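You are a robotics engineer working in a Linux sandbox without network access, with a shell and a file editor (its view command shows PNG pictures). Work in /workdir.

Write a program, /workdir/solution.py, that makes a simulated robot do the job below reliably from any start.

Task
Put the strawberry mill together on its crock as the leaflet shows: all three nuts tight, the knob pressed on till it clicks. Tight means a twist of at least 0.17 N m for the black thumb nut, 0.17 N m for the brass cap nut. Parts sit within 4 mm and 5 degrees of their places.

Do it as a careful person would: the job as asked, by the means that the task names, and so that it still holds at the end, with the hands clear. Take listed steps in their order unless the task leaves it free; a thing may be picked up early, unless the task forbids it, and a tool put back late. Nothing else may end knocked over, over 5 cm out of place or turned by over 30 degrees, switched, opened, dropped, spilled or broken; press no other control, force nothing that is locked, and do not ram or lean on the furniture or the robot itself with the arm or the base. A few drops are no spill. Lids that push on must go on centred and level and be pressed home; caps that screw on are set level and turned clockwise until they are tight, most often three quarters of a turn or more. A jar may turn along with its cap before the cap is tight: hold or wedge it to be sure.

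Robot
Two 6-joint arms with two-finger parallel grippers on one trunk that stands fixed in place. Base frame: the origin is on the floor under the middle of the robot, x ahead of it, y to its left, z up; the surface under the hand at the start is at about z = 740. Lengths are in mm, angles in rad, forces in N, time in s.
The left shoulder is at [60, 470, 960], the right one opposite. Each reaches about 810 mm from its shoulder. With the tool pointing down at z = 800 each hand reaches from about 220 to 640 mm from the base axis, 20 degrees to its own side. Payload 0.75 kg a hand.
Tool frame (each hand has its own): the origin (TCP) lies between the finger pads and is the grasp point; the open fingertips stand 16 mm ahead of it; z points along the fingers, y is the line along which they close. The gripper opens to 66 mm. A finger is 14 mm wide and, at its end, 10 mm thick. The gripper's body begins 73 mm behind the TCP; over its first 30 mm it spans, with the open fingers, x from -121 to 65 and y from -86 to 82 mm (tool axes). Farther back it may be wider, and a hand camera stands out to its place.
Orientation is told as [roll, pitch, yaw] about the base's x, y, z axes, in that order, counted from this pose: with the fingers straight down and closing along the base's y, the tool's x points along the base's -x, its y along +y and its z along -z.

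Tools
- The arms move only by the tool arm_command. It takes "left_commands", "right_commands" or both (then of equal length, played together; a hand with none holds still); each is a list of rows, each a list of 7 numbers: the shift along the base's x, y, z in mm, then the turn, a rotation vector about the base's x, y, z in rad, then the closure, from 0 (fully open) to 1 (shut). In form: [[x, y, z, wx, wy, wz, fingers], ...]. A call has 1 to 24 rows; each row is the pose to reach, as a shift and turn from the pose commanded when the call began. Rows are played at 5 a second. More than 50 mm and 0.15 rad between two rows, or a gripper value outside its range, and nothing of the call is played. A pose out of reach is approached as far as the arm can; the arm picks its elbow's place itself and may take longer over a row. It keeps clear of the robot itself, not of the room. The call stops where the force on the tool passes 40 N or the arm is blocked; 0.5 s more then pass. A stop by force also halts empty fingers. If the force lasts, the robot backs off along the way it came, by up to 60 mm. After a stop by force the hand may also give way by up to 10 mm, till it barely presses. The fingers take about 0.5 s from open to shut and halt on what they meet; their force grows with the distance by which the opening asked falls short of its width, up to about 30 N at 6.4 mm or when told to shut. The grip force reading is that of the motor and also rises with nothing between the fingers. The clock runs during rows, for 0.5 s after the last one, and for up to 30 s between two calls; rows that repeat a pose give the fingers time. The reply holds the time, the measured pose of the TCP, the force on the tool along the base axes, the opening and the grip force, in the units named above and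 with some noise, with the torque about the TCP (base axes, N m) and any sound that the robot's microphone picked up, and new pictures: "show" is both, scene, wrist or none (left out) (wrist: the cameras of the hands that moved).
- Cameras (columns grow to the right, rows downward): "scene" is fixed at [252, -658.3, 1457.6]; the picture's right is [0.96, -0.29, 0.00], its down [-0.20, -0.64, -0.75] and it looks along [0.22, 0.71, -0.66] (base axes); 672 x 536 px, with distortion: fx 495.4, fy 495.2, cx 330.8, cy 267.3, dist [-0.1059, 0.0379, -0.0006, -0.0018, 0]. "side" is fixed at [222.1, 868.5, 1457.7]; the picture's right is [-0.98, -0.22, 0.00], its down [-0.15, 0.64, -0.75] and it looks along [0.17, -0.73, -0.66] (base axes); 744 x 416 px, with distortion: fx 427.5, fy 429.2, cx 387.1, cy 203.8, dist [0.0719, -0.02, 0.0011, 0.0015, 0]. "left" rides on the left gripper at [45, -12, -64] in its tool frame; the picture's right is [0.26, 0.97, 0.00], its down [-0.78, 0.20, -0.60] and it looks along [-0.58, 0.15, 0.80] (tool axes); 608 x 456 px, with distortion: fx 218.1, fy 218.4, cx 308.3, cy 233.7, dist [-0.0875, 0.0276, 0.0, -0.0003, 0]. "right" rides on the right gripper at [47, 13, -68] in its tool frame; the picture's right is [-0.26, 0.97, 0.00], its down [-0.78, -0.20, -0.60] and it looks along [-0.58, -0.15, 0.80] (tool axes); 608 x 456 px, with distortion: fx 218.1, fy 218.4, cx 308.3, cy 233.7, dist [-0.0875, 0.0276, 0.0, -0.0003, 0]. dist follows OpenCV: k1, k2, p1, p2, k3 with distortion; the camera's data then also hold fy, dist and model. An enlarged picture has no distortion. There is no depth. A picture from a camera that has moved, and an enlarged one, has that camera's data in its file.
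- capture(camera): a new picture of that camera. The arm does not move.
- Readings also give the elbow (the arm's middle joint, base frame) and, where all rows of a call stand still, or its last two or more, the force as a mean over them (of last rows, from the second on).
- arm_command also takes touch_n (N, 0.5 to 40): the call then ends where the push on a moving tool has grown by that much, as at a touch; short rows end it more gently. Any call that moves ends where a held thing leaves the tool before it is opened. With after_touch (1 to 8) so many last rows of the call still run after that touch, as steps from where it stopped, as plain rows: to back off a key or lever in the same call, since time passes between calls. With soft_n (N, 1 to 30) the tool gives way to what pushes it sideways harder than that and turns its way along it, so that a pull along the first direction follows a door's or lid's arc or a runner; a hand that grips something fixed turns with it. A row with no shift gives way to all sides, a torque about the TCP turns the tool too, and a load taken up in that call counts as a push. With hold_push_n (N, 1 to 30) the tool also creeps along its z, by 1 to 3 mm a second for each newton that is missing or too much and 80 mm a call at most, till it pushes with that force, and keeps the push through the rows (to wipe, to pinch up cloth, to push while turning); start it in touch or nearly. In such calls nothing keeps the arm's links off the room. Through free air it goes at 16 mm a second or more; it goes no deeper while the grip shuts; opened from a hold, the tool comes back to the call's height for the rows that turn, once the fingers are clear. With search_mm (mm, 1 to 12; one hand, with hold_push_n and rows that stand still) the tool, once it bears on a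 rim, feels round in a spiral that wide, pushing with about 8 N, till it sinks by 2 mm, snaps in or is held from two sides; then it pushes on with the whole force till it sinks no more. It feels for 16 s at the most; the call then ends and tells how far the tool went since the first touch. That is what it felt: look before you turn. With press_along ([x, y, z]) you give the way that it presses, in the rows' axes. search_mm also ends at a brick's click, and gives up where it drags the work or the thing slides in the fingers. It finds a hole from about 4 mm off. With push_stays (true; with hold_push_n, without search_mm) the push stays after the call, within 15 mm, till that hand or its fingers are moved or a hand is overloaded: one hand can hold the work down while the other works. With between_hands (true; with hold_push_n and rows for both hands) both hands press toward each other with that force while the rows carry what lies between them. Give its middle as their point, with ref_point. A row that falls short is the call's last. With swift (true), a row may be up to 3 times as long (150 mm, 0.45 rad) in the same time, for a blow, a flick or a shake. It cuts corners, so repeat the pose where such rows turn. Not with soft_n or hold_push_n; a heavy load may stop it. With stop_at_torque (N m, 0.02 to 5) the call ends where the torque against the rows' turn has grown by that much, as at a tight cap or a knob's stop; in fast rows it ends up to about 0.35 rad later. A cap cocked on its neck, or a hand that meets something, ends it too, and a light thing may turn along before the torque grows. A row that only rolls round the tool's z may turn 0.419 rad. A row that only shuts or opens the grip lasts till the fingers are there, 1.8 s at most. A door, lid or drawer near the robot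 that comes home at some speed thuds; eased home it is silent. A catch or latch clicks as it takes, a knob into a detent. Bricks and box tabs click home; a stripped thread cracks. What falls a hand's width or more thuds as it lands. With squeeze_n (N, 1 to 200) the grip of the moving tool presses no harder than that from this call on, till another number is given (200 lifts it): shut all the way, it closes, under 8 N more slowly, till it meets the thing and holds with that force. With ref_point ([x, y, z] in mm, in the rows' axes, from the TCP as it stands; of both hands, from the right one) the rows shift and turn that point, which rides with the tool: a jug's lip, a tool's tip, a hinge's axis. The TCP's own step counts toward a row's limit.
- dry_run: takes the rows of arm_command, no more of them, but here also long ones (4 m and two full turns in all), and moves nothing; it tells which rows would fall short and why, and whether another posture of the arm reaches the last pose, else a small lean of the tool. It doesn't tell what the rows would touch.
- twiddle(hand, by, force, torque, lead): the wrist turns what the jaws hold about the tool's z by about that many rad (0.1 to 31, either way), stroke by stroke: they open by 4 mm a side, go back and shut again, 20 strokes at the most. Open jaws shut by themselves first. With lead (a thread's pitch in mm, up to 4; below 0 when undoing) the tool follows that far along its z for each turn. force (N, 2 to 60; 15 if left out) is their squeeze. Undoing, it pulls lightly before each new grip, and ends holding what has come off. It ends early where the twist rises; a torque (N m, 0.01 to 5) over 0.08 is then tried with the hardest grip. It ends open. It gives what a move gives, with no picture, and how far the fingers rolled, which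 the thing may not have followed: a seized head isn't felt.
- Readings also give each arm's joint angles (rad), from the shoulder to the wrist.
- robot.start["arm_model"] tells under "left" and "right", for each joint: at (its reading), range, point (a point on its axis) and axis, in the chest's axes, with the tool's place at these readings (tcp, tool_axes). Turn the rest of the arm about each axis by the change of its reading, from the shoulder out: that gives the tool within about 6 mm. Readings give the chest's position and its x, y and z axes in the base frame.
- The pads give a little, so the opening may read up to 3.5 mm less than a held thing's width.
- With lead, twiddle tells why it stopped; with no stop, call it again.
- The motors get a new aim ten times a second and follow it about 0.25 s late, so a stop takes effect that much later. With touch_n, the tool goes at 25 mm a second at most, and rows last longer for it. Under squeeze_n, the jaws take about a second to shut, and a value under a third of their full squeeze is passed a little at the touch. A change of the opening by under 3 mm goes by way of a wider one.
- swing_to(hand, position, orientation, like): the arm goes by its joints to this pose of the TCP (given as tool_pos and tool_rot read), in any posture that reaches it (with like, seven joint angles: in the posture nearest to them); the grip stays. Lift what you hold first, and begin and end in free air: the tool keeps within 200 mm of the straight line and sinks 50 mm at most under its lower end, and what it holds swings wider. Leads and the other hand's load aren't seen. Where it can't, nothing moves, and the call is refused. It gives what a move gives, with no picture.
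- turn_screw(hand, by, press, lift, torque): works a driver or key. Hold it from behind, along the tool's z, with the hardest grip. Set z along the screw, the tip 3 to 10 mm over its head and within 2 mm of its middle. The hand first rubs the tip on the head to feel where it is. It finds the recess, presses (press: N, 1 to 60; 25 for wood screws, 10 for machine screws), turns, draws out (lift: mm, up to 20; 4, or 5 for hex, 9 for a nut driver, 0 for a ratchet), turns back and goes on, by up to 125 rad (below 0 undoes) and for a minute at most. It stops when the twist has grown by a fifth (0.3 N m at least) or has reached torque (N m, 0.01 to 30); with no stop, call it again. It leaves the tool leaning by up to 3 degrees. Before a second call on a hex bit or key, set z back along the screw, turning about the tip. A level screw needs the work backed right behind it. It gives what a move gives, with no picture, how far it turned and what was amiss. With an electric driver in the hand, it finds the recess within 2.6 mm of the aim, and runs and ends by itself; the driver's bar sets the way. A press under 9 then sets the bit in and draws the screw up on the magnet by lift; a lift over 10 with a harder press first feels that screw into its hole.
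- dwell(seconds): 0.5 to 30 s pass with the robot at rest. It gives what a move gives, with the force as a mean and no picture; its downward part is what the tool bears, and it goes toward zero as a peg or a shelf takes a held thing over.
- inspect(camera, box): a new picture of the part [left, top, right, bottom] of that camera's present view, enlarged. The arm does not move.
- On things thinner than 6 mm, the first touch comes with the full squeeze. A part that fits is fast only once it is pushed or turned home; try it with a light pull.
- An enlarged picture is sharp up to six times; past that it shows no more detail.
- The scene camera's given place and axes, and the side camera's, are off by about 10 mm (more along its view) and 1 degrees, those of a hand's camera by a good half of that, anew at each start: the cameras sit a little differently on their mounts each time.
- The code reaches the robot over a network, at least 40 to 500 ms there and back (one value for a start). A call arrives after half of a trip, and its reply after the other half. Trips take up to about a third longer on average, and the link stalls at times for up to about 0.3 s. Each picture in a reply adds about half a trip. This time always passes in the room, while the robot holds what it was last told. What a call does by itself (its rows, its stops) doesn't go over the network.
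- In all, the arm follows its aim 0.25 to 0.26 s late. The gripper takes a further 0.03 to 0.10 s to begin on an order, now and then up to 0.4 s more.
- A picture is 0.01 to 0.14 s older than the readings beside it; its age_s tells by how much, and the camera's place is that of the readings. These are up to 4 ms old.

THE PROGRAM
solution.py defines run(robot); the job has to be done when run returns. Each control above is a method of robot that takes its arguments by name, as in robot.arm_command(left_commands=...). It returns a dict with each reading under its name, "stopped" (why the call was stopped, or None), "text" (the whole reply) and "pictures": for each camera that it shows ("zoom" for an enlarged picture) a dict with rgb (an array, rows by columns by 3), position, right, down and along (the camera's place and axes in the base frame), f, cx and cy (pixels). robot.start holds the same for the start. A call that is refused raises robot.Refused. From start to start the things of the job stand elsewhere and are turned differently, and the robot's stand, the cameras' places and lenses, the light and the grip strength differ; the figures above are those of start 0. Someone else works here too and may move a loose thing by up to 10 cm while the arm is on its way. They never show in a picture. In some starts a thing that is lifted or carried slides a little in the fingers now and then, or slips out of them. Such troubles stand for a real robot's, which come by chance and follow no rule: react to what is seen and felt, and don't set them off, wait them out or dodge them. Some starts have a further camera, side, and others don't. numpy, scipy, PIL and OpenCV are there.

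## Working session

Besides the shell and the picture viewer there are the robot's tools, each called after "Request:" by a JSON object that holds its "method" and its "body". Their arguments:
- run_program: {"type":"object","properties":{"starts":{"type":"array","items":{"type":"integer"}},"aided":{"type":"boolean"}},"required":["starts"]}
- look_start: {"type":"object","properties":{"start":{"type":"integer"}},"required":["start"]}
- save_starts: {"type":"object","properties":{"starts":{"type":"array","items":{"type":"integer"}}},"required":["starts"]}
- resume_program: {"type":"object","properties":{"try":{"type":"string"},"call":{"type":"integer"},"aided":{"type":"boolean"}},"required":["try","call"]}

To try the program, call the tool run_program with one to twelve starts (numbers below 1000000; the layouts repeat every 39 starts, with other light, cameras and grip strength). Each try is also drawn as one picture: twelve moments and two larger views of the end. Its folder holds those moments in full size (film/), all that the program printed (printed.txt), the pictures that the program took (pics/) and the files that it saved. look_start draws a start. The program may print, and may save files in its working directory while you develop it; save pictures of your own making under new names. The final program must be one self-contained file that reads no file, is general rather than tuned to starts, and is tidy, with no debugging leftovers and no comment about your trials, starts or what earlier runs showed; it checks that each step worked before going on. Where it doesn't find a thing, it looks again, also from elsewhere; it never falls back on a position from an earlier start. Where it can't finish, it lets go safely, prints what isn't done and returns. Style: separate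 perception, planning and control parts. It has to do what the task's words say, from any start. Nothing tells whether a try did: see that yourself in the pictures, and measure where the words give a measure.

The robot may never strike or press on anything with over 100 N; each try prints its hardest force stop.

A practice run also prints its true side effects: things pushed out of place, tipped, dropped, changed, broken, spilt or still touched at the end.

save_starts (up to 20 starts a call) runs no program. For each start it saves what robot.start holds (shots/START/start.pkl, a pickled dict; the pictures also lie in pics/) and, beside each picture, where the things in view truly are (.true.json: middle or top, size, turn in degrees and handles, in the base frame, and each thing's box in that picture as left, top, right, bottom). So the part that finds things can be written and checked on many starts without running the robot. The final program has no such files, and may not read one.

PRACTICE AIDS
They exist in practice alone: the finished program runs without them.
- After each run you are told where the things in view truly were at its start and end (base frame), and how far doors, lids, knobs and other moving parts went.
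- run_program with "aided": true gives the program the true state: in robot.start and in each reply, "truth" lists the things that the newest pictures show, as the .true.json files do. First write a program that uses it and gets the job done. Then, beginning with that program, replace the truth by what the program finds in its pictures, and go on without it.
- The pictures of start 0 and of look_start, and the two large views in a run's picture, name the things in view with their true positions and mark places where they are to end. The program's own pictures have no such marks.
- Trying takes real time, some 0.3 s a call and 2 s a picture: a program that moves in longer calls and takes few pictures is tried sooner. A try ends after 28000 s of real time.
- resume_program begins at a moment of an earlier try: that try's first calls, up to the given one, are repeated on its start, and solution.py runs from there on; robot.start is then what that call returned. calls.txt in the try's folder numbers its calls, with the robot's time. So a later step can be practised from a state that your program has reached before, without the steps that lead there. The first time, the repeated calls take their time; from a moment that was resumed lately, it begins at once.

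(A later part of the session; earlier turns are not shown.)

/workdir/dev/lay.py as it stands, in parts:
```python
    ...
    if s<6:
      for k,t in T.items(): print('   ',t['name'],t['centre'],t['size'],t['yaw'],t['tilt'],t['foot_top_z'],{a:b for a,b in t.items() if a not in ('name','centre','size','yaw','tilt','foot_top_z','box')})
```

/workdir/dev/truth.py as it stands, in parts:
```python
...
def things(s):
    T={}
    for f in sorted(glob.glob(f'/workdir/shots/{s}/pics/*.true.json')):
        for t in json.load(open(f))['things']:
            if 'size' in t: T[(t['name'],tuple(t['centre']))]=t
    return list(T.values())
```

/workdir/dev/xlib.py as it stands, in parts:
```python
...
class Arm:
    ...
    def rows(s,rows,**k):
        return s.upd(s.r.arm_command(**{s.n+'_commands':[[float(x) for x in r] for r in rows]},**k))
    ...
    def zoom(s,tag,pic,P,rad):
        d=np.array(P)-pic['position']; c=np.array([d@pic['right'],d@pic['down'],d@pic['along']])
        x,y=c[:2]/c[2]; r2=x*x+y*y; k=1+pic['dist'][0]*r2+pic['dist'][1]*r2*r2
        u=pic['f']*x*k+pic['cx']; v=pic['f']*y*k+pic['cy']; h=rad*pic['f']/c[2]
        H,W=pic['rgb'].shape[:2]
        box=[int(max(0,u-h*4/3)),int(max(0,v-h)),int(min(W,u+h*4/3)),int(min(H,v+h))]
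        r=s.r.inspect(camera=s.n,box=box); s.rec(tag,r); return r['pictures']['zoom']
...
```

View /workdir/view/a.png

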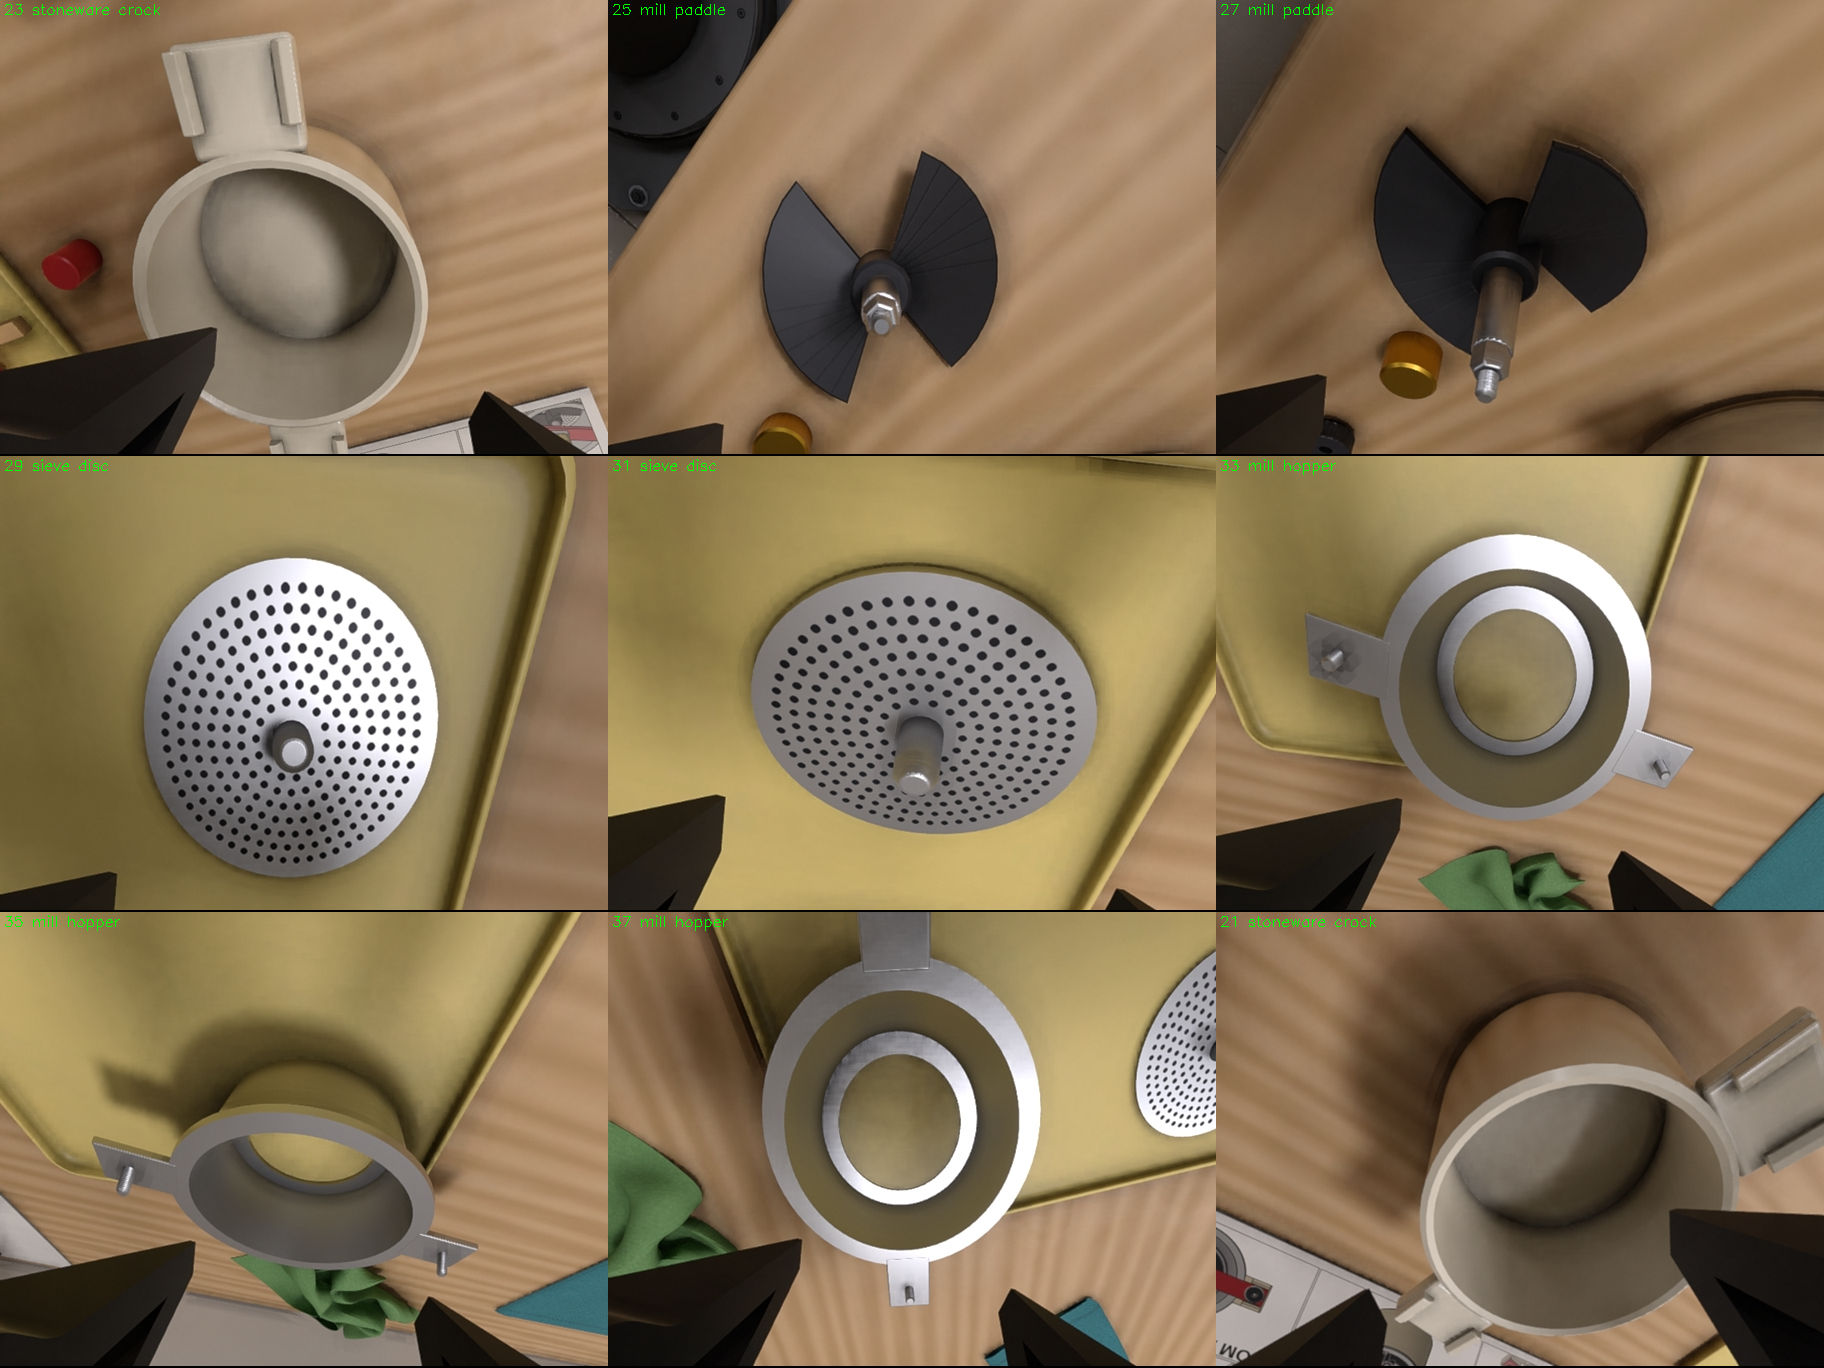

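```bash
cd /workdir; mkdir -p src; cat > src/00_head.py <<'E'
"""Assemble the strawberry mill on its crock.

The file has five parts: geometry, the parts' shapes, perception, control and
planning, followed by the job itself.  Lengths are in mm, angles in rad.  A pose
is a 4 x 4 matrix; a part's frame has its origin in the middle of its underside
and z up.
"""
import itertools

import cv2
import numpy as np
from scipy import ndimage
from scipy.spatial.transform import Rotation

# =============================================================================
# Geometry
# =============================================================================

DEG = np.pi / 180
UP = np.array([0.0, 0.0, 1.0])
FINGERS_DOWN = np.diag([-1.0, 1.0, -1.0])


def unit(v):
    v = np.asarray(v, float)
    return v / np.maximum(np.linalg.norm(v, axis=-1, keepdims=True), 1e-9)


def norm(v):
    return float(np.linalg.norm(v))


def wrap(angle, period=2 * np.pi):
    return (angle + period / 2) % period - period / 2


def turn(vector):
    """Rotation matrix of a rotation vector."""
    return cv2.Rodrigues(np.asarray(vector, float))[0]


def turn_of(matrix):
    """Rotation vector of a rotation matrix."""
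    return Rotation.from_matrix(matrix[:3, :3]).as_rotvec()


def about_z(angle):
    return turn([0, 0, angle])


def turn_between(a, b):
    """The smallest rotation that takes direction a to direction b."""
    a, b = unit(a), unit(b)
    axis = np.cross(a, b)
    return turn(unit(axis) * np.arctan2(norm(axis), a @ b))


def pose(position=(0, 0, 0), rotation=None):
    result = np.eye(4)
    result[:3, 3] = position
    if rotation is not None:
        result[:3, :3] = rotation
    return result


def standing(x, y, z, yaw=0.0):
    return pose((x, y, z), about_z(yaw))


def inverse(frame):
    return pose(-frame[:3, :3].T @ frame[:3, 3], frame[:3, :3].T)


def carry(frame, points):
    """Points given in a frame, expressed in that frame's parent."""
    return np.asarray(points, float) @ frame[:3, :3].T + frame[:3, 3]


def shifted(frame, by):
    return pose(frame[:3, 3] + by, frame[:3, :3])


def turned_about(frame, point, rotation):
    return pose(point + rotation @ (frame[:3, 3] - point), rotation @ frame[:3, :3])


def yaw_of(frame):
    return float(np.arctan2(frame[1, 0], frame[0, 0]))


def tilt_of(frame):
    return float(np.arccos(np.clip(frame[2, 2], -1, 1)))


def heading(angle):
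    return np.array([np.cos(angle), np.sin(angle), 0.0])


def bearing(vector):
    return float(np.arctan2(vector[1], vector[0]))


def skew(v):
    return np.array([[0, -v[2], v[1]], [v[2], 0, -v[0]], [-v[1], v[0], 0]])
E
cat > src/10_shape.py <<'E'


# =============================================================================
# The parts' shapes
# =============================================================================

class Shape:
    """A rigid body as the cameras see it: edges, round walls and solid matter."""

    def __init__(self, spacing=1.0):
        self.spacing = spacing
        self.points = np.zeros((0, 3))
        self.tangents = np.zeros((0, 3))
        self.weights = np.zeros(0)
        self.walls = []
        self.solids = []
        self._grid = None

    def _add(self, points, tangents, weight):
        self.points = np.vstack([self.points, points])
        self.tangents = np.vstack([self.tangents, tangents])
        self.weights = np.append(self.weights, np.full(len(points), weight))

    def ring(self, radius, z, at=(0, 0), weight=1.0, skip=None):
        """A level circular edge; skip(x, y) marks stretches where there is none."""
        count = max(20, int(2 * np.pi * round(radius) / self.spacing))
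        a = (np.arange(count) + 0.5) * 2 * np.pi / count
        points = np.c_[at[0] + radius * np.cos(a), at[1] + radius * np.sin(a), np.full(count, z)]
        keep = np.ones(count, bool) if skip is None else ~skip(points[:, 0], points[:, 1])
        self._add(points[keep], np.c_[-np.sin(a), np.cos(a), 0 * a][keep], weight)

    def path(self, corners, weight=1.0, closed=False):
        """Straight edges through the given corners."""
        corners = np.asarray(corners, float)
        ends = np.roll(corners, -1, axis=0) if closed else corners[1:]
        for a, b in zip(corners, ends):
            count = max(1, round(norm(b - a) / self.spacing))
            along = (np.arange(count)[:, None] + 0.5) / count
            self._add(a + along * (b - a), np.tile(unit(b - a), (count, 1)), weight)

    def outline(self, corners, z, weight=1.0, closed=True):
        self.path([(x, y, z) for x, y in corners], weight, closed)

    def wall(self, r0, z0, r1, z1, at=(0, 0), weight=1.0):
        """A round wall, whose outline depends on the viewpoint."""
        self.walls.append((np.array(at, float), r0, z0, r1, z1, weight))

    def lathe(self, profile, at=(0, 0)):
        """Solid matter: a polygon of (radius, z) turned about an upright axis."""
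        profile = np.array(profile, float)
        reach = profile[:, 0].max()
        low = (at[0] - reach, at[1] - reach, profile[:, 1].min())
        high = (at[0] + reach, at[1] + reach, profile[:, 1].max())
        mirrored = np.where(profile[:, :1] == 0, profile - (2, 0), profile)
        self.solids.append((low, high, lambda x, y, z: within(mirrored, np.hypot(x - at[0], y - at[1]), z)))

    def rod(self, radius, z0, z1, at=(0, 0)):
        self.lathe([(0, z0), (radius, z0), (radius, z1), (0, z1)], at)

    def prism(self, corners, z0, z1, holes=()):
        """Solid matter: a polygon raised from z0 to z1, less round holes (x, y, radius)."""
        corners = np.array(corners, float)

        def inside(x, y, z):
            solid = within(corners, x, y) & (z > z0 + SKIN) & (z < z1 - SKIN)
            for hx, hy, radius in holes:
                solid &= np.hypot(x - hx, y - hy) > radius + SKIN
            return solid
        self.solids.append(((*corners.min(0), z0), (*corners.max(0), z1), inside))

    def pin(self, radius, z0, z1, chamfer, at=(0, 0), weight=1.0):
        """An upright round pin with a chamfered end."""
        self.wall(radius, z0, radius, z1 - chamfer, at, weight)
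        self.ring(radius, z1 - chamfer, at, weight * 0.5)
        self.ring(radius - chamfer, z1, at, weight)
        self.rod(radius, z0, z1 - chamfer / 2, at)

    def edges_from(self, eye):
        """All edge samples, with the outlines of round walls as seen from eye."""
        points, tangents, weights = [self.points], [self.tangents], [self.weights]
        for at, r0, z0, r1, z1, weight in self.walls:
            away = eye[:2] - at
            cosine = (r0 + (r1 - r0) * (eye[2] - z0) / (z1 - z0)) / max(norm(away), 1e-6)
            if abs(cosine) > 0.9:
                continue
            count = max(3, round(abs(z1 - z0) / self.spacing))
            along = (np.arange(count)[:, None] + 0.5) / count
            for side in (1, -1):
                out = heading(bearing(away) + side * np.arccos(cosine))
                a, b = (*at, z0) + r0 * out, (*at, z1) + r1 * out
                points.append(a + along * (b - a))
                tangents.append(np.tile(unit(b - a) * side, (count, 1)))
                weights.append(np.full(count, weight))
        return np.vstack(points), np.vstack(tangents), np.concatenate(weights)

    def grid(self):
        """The solid matter as (lowest corner, cell size, boolean cells)."""
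        if self._grid is None:
            low = np.min([s[0] for s in self.solids], axis=0) - 2
            high = np.max([s[1] for s in self.solids], axis=0) + 2
            cell = 0.5 if np.prod(high - low) < 6e5 else 1.0
            axes = [np.arange(a, b, cell) + cell / 2 for a, b in zip(low, high)]
            cells = np.zeros([len(a) for a in axes], bool)
            for a, b, inside in self.solids:
                span = [slice(*np.searchsorted(axis, (u, v))) for axis, u, v in zip(axes, a, b)]
                cells[tuple(span)] |= inside(*np.meshgrid(*[x[s] for x, s in zip(axes, span)], indexing='ij'))
            self._grid = low, cell, cells
        return self._grid

    def contains(self, points):
        low, cell, cells = self.grid()
        index = np.clip(((points - low) / cell).astype(int), 0, np.array(cells.shape) - 1)
        return cells[index[..., 0], index[..., 1], index[..., 2]]

    def hides(self, points, eye):
        """Which of the points this body hides from eye (all in its own frame)."""
        low, cell, cells = self.grid()
        high = low + cell * np.array(cells.shape)
        ray = unit(eye - points)
        ray[np.abs(ray) < 1e-6] = 1e-6
        a, b = (low - points) / ray, (high - points) / ray
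        enter = np.maximum(np.minimum(a, b).max(1), 1.2)
        leave = np.minimum(np.maximum(a, b).min(1), np.linalg.norm(eye - points, axis=1))
        crossing = np.flatnonzero(leave > enter)
        hidden = np.zeros(len(points), bool)
        if len(crossing):
            enter, leave = enter[crossing, None], leave[crossing, None]
            steps = enter + (leave - enter) * np.linspace(0, 1, int((leave - enter).max() / cell / 1.3) + 2)
            hidden[crossing] = self.contains(points[crossing, None] + steps[..., None] * ray[crossing, None]).any(1)
        return hidden


SKIN = 0.3


def within(polygon, x, y):
    """Which points lie inside a polygon by more than the skin's depth."""
    scale = 10
    low = polygon.min(0) - 1
    size = ((polygon.max(0) + 1 - low) * scale).astype(int)
    mask = np.zeros(size[::-1], np.uint8)
    cv2.fillPoly(mask, [np.round((polygon - low) * scale).astype(np.int32)], 1)
    deep = cv2.distanceTransform(mask, cv2.DIST_L2, 3) > SKIN * scale
    column = np.clip(((x - low[0]) * scale).astype(int), 0, size[0] - 1)
    row = np.clip(((y - low[1]) * scale).astype(int), 0, size[1] - 1)
    return deep[row, column]


def rectangle(x0, x1, y0, y1):
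    return [(x0, y0), (x1, y0), (x1, y1), (x0, y1)]


def arc(radius, start, end, count, at=(0, 0)):
    return [(at[0] + radius * np.cos(a), at[1] + radius * np.sin(a)) for a in np.linspace(start, end, count)]


def hexagon(across_flats, phase=0.0):
    return arc(across_flats / np.sqrt(3), phase, phase + 300 * DEG, 6)
E
cat > dev/ortho.py <<'E'
import pickle,numpy as np,cv2
exec(open('/workdir/src/00_head.py').read())
def campose(p): return pose(p['position'],np.c_[p['right'],p['down'],p['along']])
def proj(p,C,X):
    c=carry(inverse(C),X); x=c[...,0]/c[...,2];y=c[...,1]/c[...,2]
    if 'dist' in p:
        k1,k2,p1,p2,_=p['dist']; r2=x*x+y*y;k=1+k1*r2+k2*r2*r2
        x,y=x*k+2*p1*x*y+p2*(r2+2*x*x),y*k+p1*(r2+2*y*y)+2*p2*x*y
    return np.stack([p['f']*x+p['cx'],p.get('fy',p['f'])*y+p['cy']],-1)
def ortho(p,C,F,x0,x1,y0,y1,s,tick=5):
    "picture of the plane z=0 of frame F; x right, y up"
    X,Y=np.meshgrid(np.arange(x0,x1,1/s),np.arange(y1,y0,-1/s))
    uv=proj(p,C,carry(F,np.stack([X,Y,0*X],-1))).astype(np.float32)
    im=cv2.remap(p['rgb'][:,:,::-1],uv[...,0],uv[...,1],cv2.INTER_CUBIC)
    im=(255*(im/255.)**0.7).astype(np.uint8)
    for x in range(int(np.ceil(x0/tick))*tick,int(x1)+1,tick):
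        for y in range(int(np.ceil(y0/tick))*tick,int(y1)+1,tick):
            cv2.circle(im,(int(round((x-x0)*s)),int(round((y1-y)*s))),1,(0,255,0) if x and y else (0,0,255),-1)
        if x%(2*tick)==0: cv2.putText(im,str(x),(int((x-x0)*s)-8,10),0,0.35,(255,255,0))
    for y in range(int(np.ceil(y0/tick))*tick,int(y1)+1,tick):
        if y%(2*tick)==0: cv2.putText(im,str(y),(0,int((y1-y)*s)+3),0,0.35,(255,255,0))
    return im
def tile(ims,cols,out='/workdir/view/a.png'):
    h=max(i.shape[0] for i in ims);w=max(i.shape[1] for i in ims)
    W=np.zeros((h*((len(ims)+cols-1)//cols),w*cols,3),np.uint8)
    for k,i in enumerate(ims): W[(k//cols)*h:(k//cols)*h+i.shape[0],(k%cols)*w:(k%cols)*w+i.shape[1]]=i
    cv2.imwrite(out,W)
E
cat > src/20_fit.py <<'E'


# =============================================================================
# Perception
# =============================================================================

class Picture:
    """One camera picture, with the pose at which the camera is taken to be."""

    def __init__(self, data, frame=None):
        self.rgb = np.asarray(data['rgb'])
        self.height, self.width = self.rgb.shape[:2]
        self.focal = np.array([data['f'], data.get('fy', data['f'])], float)
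        self.centre = np.array([data['cx'], data['cy']], float)
        self.distortion = np.array(data['dist'], float) if 'dist' in data else None
        axes = np.column_stack([data['right'], data['down'], data['along']])
        self.told = pose(data['position'], Rotation.from_matrix(axes).as_matrix())
        self.frame = self.told if frame is None else frame
        self._tones = {}

    @property
    def eye(self):
        return self.frame[:3, 3]

    def project(self, points):
        """Pixels of points; those behind the camera land far outside the picture."""
        local = (np.asarray(points, float) - self.eye) @ self.frame[:3, :3]
        depth = local[..., 2]
        x, y = local[..., 0] / np.maximum(depth, 1e-3), local[..., 1] / np.maximum(depth, 1e-3)
        if self.distortion is not None:
            k1, k2, p1, p2 = self.distortion[:4]
            r2 = np.minimum(x * x + y * y, 4.0)
            gain = 1 + k1 * r2 + k2 * r2 * r2
            x, y = (x * gain + 2 * p1 * x * y + p2 * (r2 + 2 * x * x),
                    y * gain + p1 * (r2 + 2 * y * y) + 2 * p2 * x * y)
        pixels = np.stack([x, y], -1) * self.focal + self.centre
        return np.where(depth[..., None] > 1, np.clip(pixels, -1e4, 1e4), -1e4)

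    def rays(self, pixels):
        flat = (np.asarray(pixels, float).reshape(-1, 1, 2) - self.centre) / self.focal
        if self.distortion is not None:
            flat = cv2.undistortPointsIter(flat, np.eye(3), self.distortion, None, None,
                                           (cv2.TERM_CRITERIA_COUNT, 30, 0))
        flat = flat.reshape(-1, 2)
        return unit(np.c_[flat, np.ones(len(flat))] @ self.frame[:3, :3].T)

    def shows(self, pixels, margin=2):
        return ((pixels >= margin) & (pixels <= (self.width - 1 - margin, self.height - 1 - margin))).all(-1)

    def pixels_per_mm(self, point):
        return self.focal[0] / max((point - self.eye) @ self.frame[:3, 2], 20.0)

    def tones(self, blur):
        """Brightness and two colour contrasts, on a scale that is fair to dark things."""
        if blur not in self._tones:
            r, g, b = cv2.split(np.log(cv2.GaussianBlur(self.rgb.astype(np.float32), (0, 0), blur) + 30))
            self._tones[blur] = cv2.merge([(r + g + b) / 3, 0.9 * (r - b), 0.9 * (r - g)])
        return self._tones[blur]

    def sample(self, image, pixels):
        pixels = pixels.astype(np.float32)
        return cv2.remap(image, pixels[..., 0], pixels[..., 1], cv2.INTER_LINEAR, borderMode=cv2.BORDER_REPLICATE)


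class Body:
    """A shape at a pose."""

    def __init__(self, shape, frame):
        self.shape, self.frame = shape, frame

    def hides(self, points, eye):
        back = inverse(self.frame)
        return self.shape.hides(carry(back, points), carry(back, eye))


def visible_edges(picture, bodies, blockers=(), limit=500, margin=3):
    """Samples of the bodies' edges that the picture should show: points, tangents, weights."""
    found = []
    for body in bodies:
        points, tangents, weights = body.shape.edges_from(carry(inverse(body.frame), picture.eye))
        found.append(np.c_[carry(body.frame, points), tangents @ body.frame[:3, :3].T, weights])
    found = np.vstack(found)
    found = found[picture.shows(picture.project(found[:, :3]), margin)]
    found = found[np.abs(np.sum(unit(found[:, :3] - picture.eye) * found[:, 3:6], 1)) < 0.97]
    found = thinned(found, 2 * limit)
    for body in [*blockers, *bodies]:
        found = found[~body.hides(found[:, :3], picture.eye)]
    found = thinned(found, limit)
    return found[:, :3], found[:, 3:6], found[:, 6]


def thinned(rows, limit):
    return rows if len(rows) <= limit else rows[np.linspace(0, len(rows) - 1, limit).astype(int)]


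def pixel_normals(picture, points, tangents):
    pixels = picture.project(points)
    along = unit(picture.project(points + 0.1 * tangents) - pixels)
    return pixels, np.c_[-along[:, 1], along[:, 0]]


EDGE_HALF = 0.035


def edges_across(picture, pixels, normals, reach, blur, most=6):
    """Edges met along each normal: their offsets in pixels and their clearness from 0 to 1."""
    step = max(0.5, blur / 2)
    count = int(reach / step) + 3
    offsets = np.arange(-count, count + 1) * step
    line = pixels[:, None] + offsets[None, :, None] * normals[:, None]
    aside = np.c_[normals[:, 1], -normals[:, 0]][:, None] * 1.6 * blur
    left, middle, right = (picture.sample(picture.tones(blur), line + k * aside) for k in (-1, 0, 1))
    slope = np.linalg.norm(np.gradient((left + middle + right) / 3, step, axis=1), axis=2) * blur * 2.5
    askew = np.linalg.norm(right - left, axis=2) / 3.2 * 2.5
    a, b, c = slope[:, :-2], slope[:, 1:-1], slope[:, 2:]
    strength = np.maximum(b - 1.5 * askew[:, 1:-1], 0)
    clearness = strength ** 2 / (strength ** 2 + EDGE_HALF ** 2) * (0.7 + 0.3 * strength / (strength + 0.2))
    clearness *= (b >= a) & (b > c) & picture.shows(line[:, 1:-1], 1)
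    place = offsets[1:-1] + step * 0.5 * (a - c) / np.minimum(a - 2 * b + c, -1e-9) * (clearness > 0)
    best = np.argsort(-clearness, axis=1)[:, :most]
    return np.take_along_axis(place, best, 1), np.take_along_axis(clearness, best, 1)


class EdgeEvidence:
    """The edges found in one picture near the predicted edges of some bodies."""

    def __init__(self, picture, bodies, blockers, centre, reach_mm, limit):
        self.points, tangents, self.weights = visible_edges(picture, bodies, blockers, limit)
        self.count = len(self.points)
        if self.count < 8:
            return
        depth = np.maximum((self.points - picture.eye) @ picture.frame[:3, 2], 20)
        self.scale = picture.focal[0] / depth
        reach = float(np.clip(reach_mm * np.median(self.scale), 3, 60))
        blur = 0.8 if reach < 9 else 1.3 if reach < 22 else 2.2
        pixels, normals = pixel_normals(picture, self.points, tangents)
        self.offsets, self.clearness = edges_across(picture, pixels, normals, reach, blur)
        gradient = np.column_stack([np.sum((picture.project(self.points + 0.05 * axis) - pixels) * normals, 1) / 0.05
                                    for axis in np.eye(3)])
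        self.jacobian = np.c_[gradient, np.cross(self.points - centre, gradient)]

    def pull(self, move, spread_mm):
        """For a trial move: each sample's miss in pixels, its support and its spread in pixels."""
        spread = np.maximum(spread_mm * self.scale, 0.7)
        miss = self.offsets - (self.jacobian @ move)[:, None]
        near = self.clearness * np.exp(-0.5 * (miss / spread[:, None]) ** 2)
        total = near.sum(1)
        return (near * miss).sum(1) / (total + 1e-9), near.max(1), spread


class Fit:
    """The outcome of fitting: the move that was found and how well the edges agree."""

    def __init__(self, move, score, count, information):
        self.move, self.score, self.count, self.information = move, score, count, information


def refine(views, bodies, centre, prior, reach, finest=0.15, limit=400, start=None):
    """Move the bodies together till their edges lie on the pictures' edges.

    views holds (picture, blocking bodies); prior is the 6 x 6 information matrix
    of the move, a shift and a turn about centre.
    """
    total = np.zeros(6) if start is None else np.array(start, float)
    reaches = [reach]
    while reaches[-1] > 5 * finest:
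        reaches.append(reaches[-1] / 2.2)
    score, count, information = 0.0, 0, prior
    for reach in reaches + reaches[-1:]:
        move = move_about(centre, total)
        moved = [Body(b.shape, move @ b.frame) for b in bodies]
        evidence = [EdgeEvidence(p, moved, blockers, centre + total[:3], reach, limit) for p, blockers in views]
        evidence = [e for e in evidence if e.count >= 8]
        if not evidence:
            return Fit(move, 0.0, 0, prior)
        step = np.zeros(6)
        for spread in np.geomspace(reach / 2, max(reach / 4.5, finest), 7):
            information, push = prior.copy(), -prior @ (total + step)
            for e in evidence:
                miss, support, pixels = e.pull(step, spread)
                weight = e.weights * support / (support + 0.15) / pixels ** 2 * min(1.0, 80 / e.count)
                information += e.jacobian.T @ (e.jacobian * weight[:, None])
                push += e.jacobian.T @ (weight * miss)
            step += np.linalg.solve(information, push)
        total = np.r_[total[:3] + step[:3], turn_of(turn(step[3:]) @ turn(total[3:]))]
        count = sum(e.count for e in evidence)
        score = (sum(e.weights @ e.pull(step, 1.5 * finest)[1] for e in evidence)
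                 / sum(e.weights.sum() for e in evidence))
    return Fit(move_about(centre, total), float(score), count, information)


def move_about(centre, vector):
    rotation = turn(vector[3:])
    return pose(centre + vector[:3] - rotation @ centre, rotation)


def loosely(shift, tilt, yaw=None, axis=UP):
    """Information matrix for a move of about this shift, tilt of the axis and turn about it."""
    along = np.outer(axis, axis)
    information = np.zeros((6, 6))
    information[:3, :3] = np.diag(np.ones(3) / np.square(shift))
    information[3:, 3:] = (np.eye(3) - along) / tilt ** 2 + along / (yaw or tilt) ** 2
    return information


def edge_maps(picture, shrink, spread):
    """How near each pixel of the shrunk picture is to an edge, for eight edge directions."""
    tones = picture.tones(0.8)
    if shrink > 1:
        tones = cv2.resize(tones, None, fx=1 / shrink, fy=1 / shrink, interpolation=cv2.INTER_AREA)
    gx, gy = (cv2.Sobel(tones, cv2.CV_32F, *order) / 4 for order in ((1, 0), (0, 1)))
    xx, yy, xy = (gx * gx).sum(2), (gy * gy).sum(2), (gx * gy).sum(2)
    energy = np.hypot(xx - yy, 2 * xy)
    angle = 0.5 * np.arctan2(2 * xy, xx - yy)
    clearness = energy / (energy + (2.2 * EDGE_HALF) ** 2)
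    maps = []
    for k in range(8):
        match = clearness * np.exp(-0.5 * (wrap(angle - k * np.pi / 8, np.pi) / (14 * DEG)) ** 2)
        wide = cv2.dilate(match.astype(np.float32), np.ones((3, 3), np.uint8))
        maps.append(cv2.GaussianBlur(wide, (0, 0), spread) - cv2.blur(wide, (21, 21)) * 0.5)
    return np.stack(maps)


def search(picture, guesses, blockers, centre, reach, grain, keep=3):
    """Slide each guess (a list of bodies) across the picture; give the best (score, guess, shift)."""
    shrink = max(1, int(grain * picture.pixels_per_mm(centre)))
    span = int(np.ceil(reach * picture.pixels_per_mm(centre) / shrink))
    maps = np.pad(edge_maps(picture, shrink, 1.0), ((0, 0), (span, span + 2), (span, span + 2)))
    windows = np.lib.stride_tricks.sliding_window_view(maps, (2 * span + 1,) * 2, axis=(1, 2))
    middle = picture.project(centre)
    depth = (centre - picture.eye) @ picture.frame[:3, 2]
    found = []
    for number, bodies in enumerate(guesses):
        points, tangents, weights = visible_edges(picture, bodies, blockers, 160)
        if len(points) < 12:
            continue
        pixels, normals = pixel_normals(picture, points, tangents)
        direction = np.round(np.arctan2(normals[:, 1], normals[:, 0]) / (np.pi / 8)).astype(int) % 8
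        column, row = ((pixels + 0.5) / shrink).astype(int).T
        scores = np.tensordot(weights / weights.sum(), windows[direction, row, column], 1)
        peaks = np.argwhere(scores == ndimage.maximum_filter(scores, 5))
        for v, u in sorted(peaks, key=lambda p: -scores[p[0], p[1]])[:keep]:
            ray = picture.rays(middle + shrink * np.array([u - span, v - span]))[0]
            shift = picture.eye + ray * depth / (ray @ picture.frame[:3, 2]) - centre
            found.append((float(scores[v, u]), number, shift))
    return sorted(found, key=lambda f: -f[0])[:keep]
E
cat > dev/geo.py <<'E'
import pickle,sys,time
for f in('00_head','10_shape','20_fit'): exec(open(f'/workdir/src/{f}.py').read())
from scipy.optimize import least_squares
exec('\n'.join(l for l in open('/workdir/dev/ortho.py').read().split('\n') if not l.startswith('exec')))
def draw(pic,bodies,blockers=(),sc=1,col=(0,255,0),im=None):
    if im is None:
        im=(255*(pic.rgb[:,:,::-1]/255.)**0.75).astype(np.uint8)
        if sc!=1: im=cv2.resize(im,None,fx=sc,fy=sc,interpolation=cv2.INTER_CUBIC)
    P,T,W=visible_edges(pic,bodies,blockers,700)
    for u,v in np.round((pic.project(P)+0.5)*sc-0.5).astype(int): im[v,u]=col; im[v,min(u+1,im.shape[1]-1)]=col
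    return im
def locate(pic,shape,F,reach=20,yaws=(0,),grain=1.0,r0=3,blockers=(),finest=0.15):
    c=carry(F,shape.points.mean(0)*[0,0,1])
    G=[[Body(shape,F@standing(0,0,0,y))] for y in yaws]
    best=None
    for s,k,sh in search(pic,G,blockers,c,reach,grain,keep=4):
        F1=turned_about(G[k][0].frame,pic.eye,turn_between(c-pic.eye,c+sh-pic.eye))
        f=refine([(pic,blockers)],[Body(shape,F1)],c+sh,loosely(8,3*DEG),r0,finest)
        if best is None or f.score>best[0]: best=(f.score,f.move@F1)
    return best
def fitparams(make,par,free,views,rounds=((1.5,.5),(1,.3),(.7,.2),(.6,.15),(.5,.12)),tie=None):
    """views: list of [pic, frame, blockers]"""
    for reach,spread in rounds:
        sh=make(par); data=[]
        for pic,F,bl in views:
            eye=carry(inverse(F),pic.eye)
            P,T,W=sh.edges_from(eye); Pw=carry(F,P)
            ok=pic.shows(pic.project(Pw),4)&~sh.hides(P,eye)
            for b in bl: ok&=~b.hides(Pw,pic.eye)
            px,n=pixel_normals(pic,Pw,T@F[:3,:3].T)
            s=pic.pixels_per_mm(F[:3,3])
            off,cl=edges_across(pic,px,n,max(3,reach*s),0.8 if s<5 else 1.2)
            near=cl*np.exp(-.5*(off/max(.8,spread*s*1.5))**2); k=near.argmax(1); i=np.arange(len(k))
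            ok&=near[i,k]>0.15
            data.append((ok,px+n*off[i,k][:,None],n,np.sqrt(cl[i,k]*W),max(.6,spread*s*.5)))
        # linearise shape in its parameters
        base=[sh.edges_from(carry(inverse(F),pic.eye))[0] for pic,F,bl in views]
        D=[]
        for nme in free:
            q=dict(par); q[nme]+=1e-4; s2=make(q); d=[]
            for (pic,F,bl),b in zip(views,base):
                e=s2.edges_from(carry(inverse(F),pic.eye))[0]
                if len(e)!=len(b):
                    q[nme]-=2e-4; e=make(q).edges_from(carry(inverse(F),pic.eye))[0]; q[nme]+=2e-4; d.append(-(e-b)/1e-4 if len(e)==len(b) else b*0)
                else: d.append((e-b)/1e-4)
            D.append(d)
        nf=len(free)
        def res(x):
            out=[x[:nf]/3.0]
            for j,((pic,F,bl),(ok,tg,n,w,sg)) in enumerate(zip(views,data)):
                P=base[j][ok]+sum(D[i][j][ok]*x[i] for i in range(nf))
                v=x[nf+6*j:nf+6*j+6]
                r=np.sum((pic.project(carry(F@pose(v[:3],turn(v[3:]/100)),P))-tg[ok])*n[ok],1)/sg
                out.append(w[ok]*np.sign(r)*np.sqrt(np.log1p(r*r))); out.append(v/10)
            return np.concatenate(out)
        o=least_squares(res,np.zeros(nf+6*len(views)),max_nfev=12)
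        for i,nme in enumerate(free): par[nme]+=o.x[i]
        for j,v in enumerate(views): w=o.x[nf+6*j:nf+6*j+6]; v[1]=v[1]@pose(w[:3],turn(w[3:]/100))
    sd=np.sqrt(np.diag(np.linalg.inv(o.jac.T@o.jac)))[:nf]
    print({n:(round(float(par[n]),2),round(float(s),2)) for n,s in zip(free,sd)})
    return par
def tru(e,name,i=0):
    t=[t for t in TR if t['name']==name][i]
    return standing(t['centre'][0],t['centre'][1],t['foot_top_z'][0],t['yaw']*DEG)
import json
TR=json.load(open('/workdir/shots/0/pics/000_scene.true.json'))['things']
E
cat > dev/g1.py <<'E'
exec(open('/workdir/dev/geo.py').read())
L=pickle.load(open('runs/005_start0/log.pkl','rb'))
def hopper(p):
    s=Shape(1.5)
    s.ring(p['R'],p['H'],skip=lambda x,y:abs(y)<15); s.ring(p['ri'],p['H']); s.ring(p['rl'],p['hl']); s.ring(p['rh'],p['hl'])
    s.ring(p['R'],p['H']-p['ft'],skip=lambda x,y:abs(y)<15,weight=.3)
    s.ring(p['rb'],0,weight=.3); s.wall(p['rb'],0,p['rt'],p['H']-p['ft'],weight=.3)
    for k in(1,-1):
        s.outline([(k*66,-p['w']),(k*p['L'],-p['w']),(k*p['L'],p['w']),(k*66,p['w'])],p['He'],closed=False)
        s.prism(rectangle(k*63,k*p['L'],-p['w'],p['w']),p['He']-3,p['He'])
        s.pin(p['sr'],p['He'],p['sh'],p['sc'],(k*p['sx'],0))
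    s.lathe([(p['rh'],0),(p['rb'],0),(p['rt'],p['H']-p['ft']),(p['R'],p['H']-p['ft']),(p['R'],p['H']),(p['ri'],p['H']),(p['rl'],p['hl']),(p['rh'],p['hl'])])
    return s
p=dict(R=68,H=47,ri=57,rl=46,hl=3,rh=37,ft=3,rb=48,rt=60,w=14,L=100,He=47,sr=3,sh=63,sc=.8,sx=87)
V=[]
for i in(33,35,37):
    pic=Picture(L[i]['pic']); t=time.time(); s,F=locate(pic,hopper(p),tru(0,'mill hopper'),30,np.arange(-8,9,2)*DEG,1.5,4); print(s,time.time()-t); V.append([pic,F,[]])
fitparams(hopper,p,[k for k in p if k not in('R','H')],V,rounds=((4,1.5),(3,1),(2,.7),(1.5,.5),(1,.3),(.7,.2),(.6,.15)))
tile([draw(pic,[Body(hopper(p),F)],sc=1.4) for pic,F,_ in V],2)
pickle.dump((p,[v[1] for v in V]),open('dev/hop.pkl','wb'))
E
python3 dev/g1.py
```

```text
0.1963620209920083 0.38506412506103516
0.2690326236574191 0.3270704746246338
0.18965342532199067 0.24562907218933105
{'ri': (58.96, 0.04), 'rl': (44.15, 0.05), 'hl': (5.61, 0.13), 'rh': (34.97, 0.05), 'ft': (5.48, 0.26), 'rb': (48.41, 0.29), 'rt': (59.53, 2.93), 'w': (11.85, 0.05), 'L': (98.08, 0.13), 'He': (44.01, 0.11), 'sr': (2.05, 0.07), 'sh': (63.79, 0.13), 'sc': (2.05, 0.13), 'sx': (87.15, 0.12)}
```

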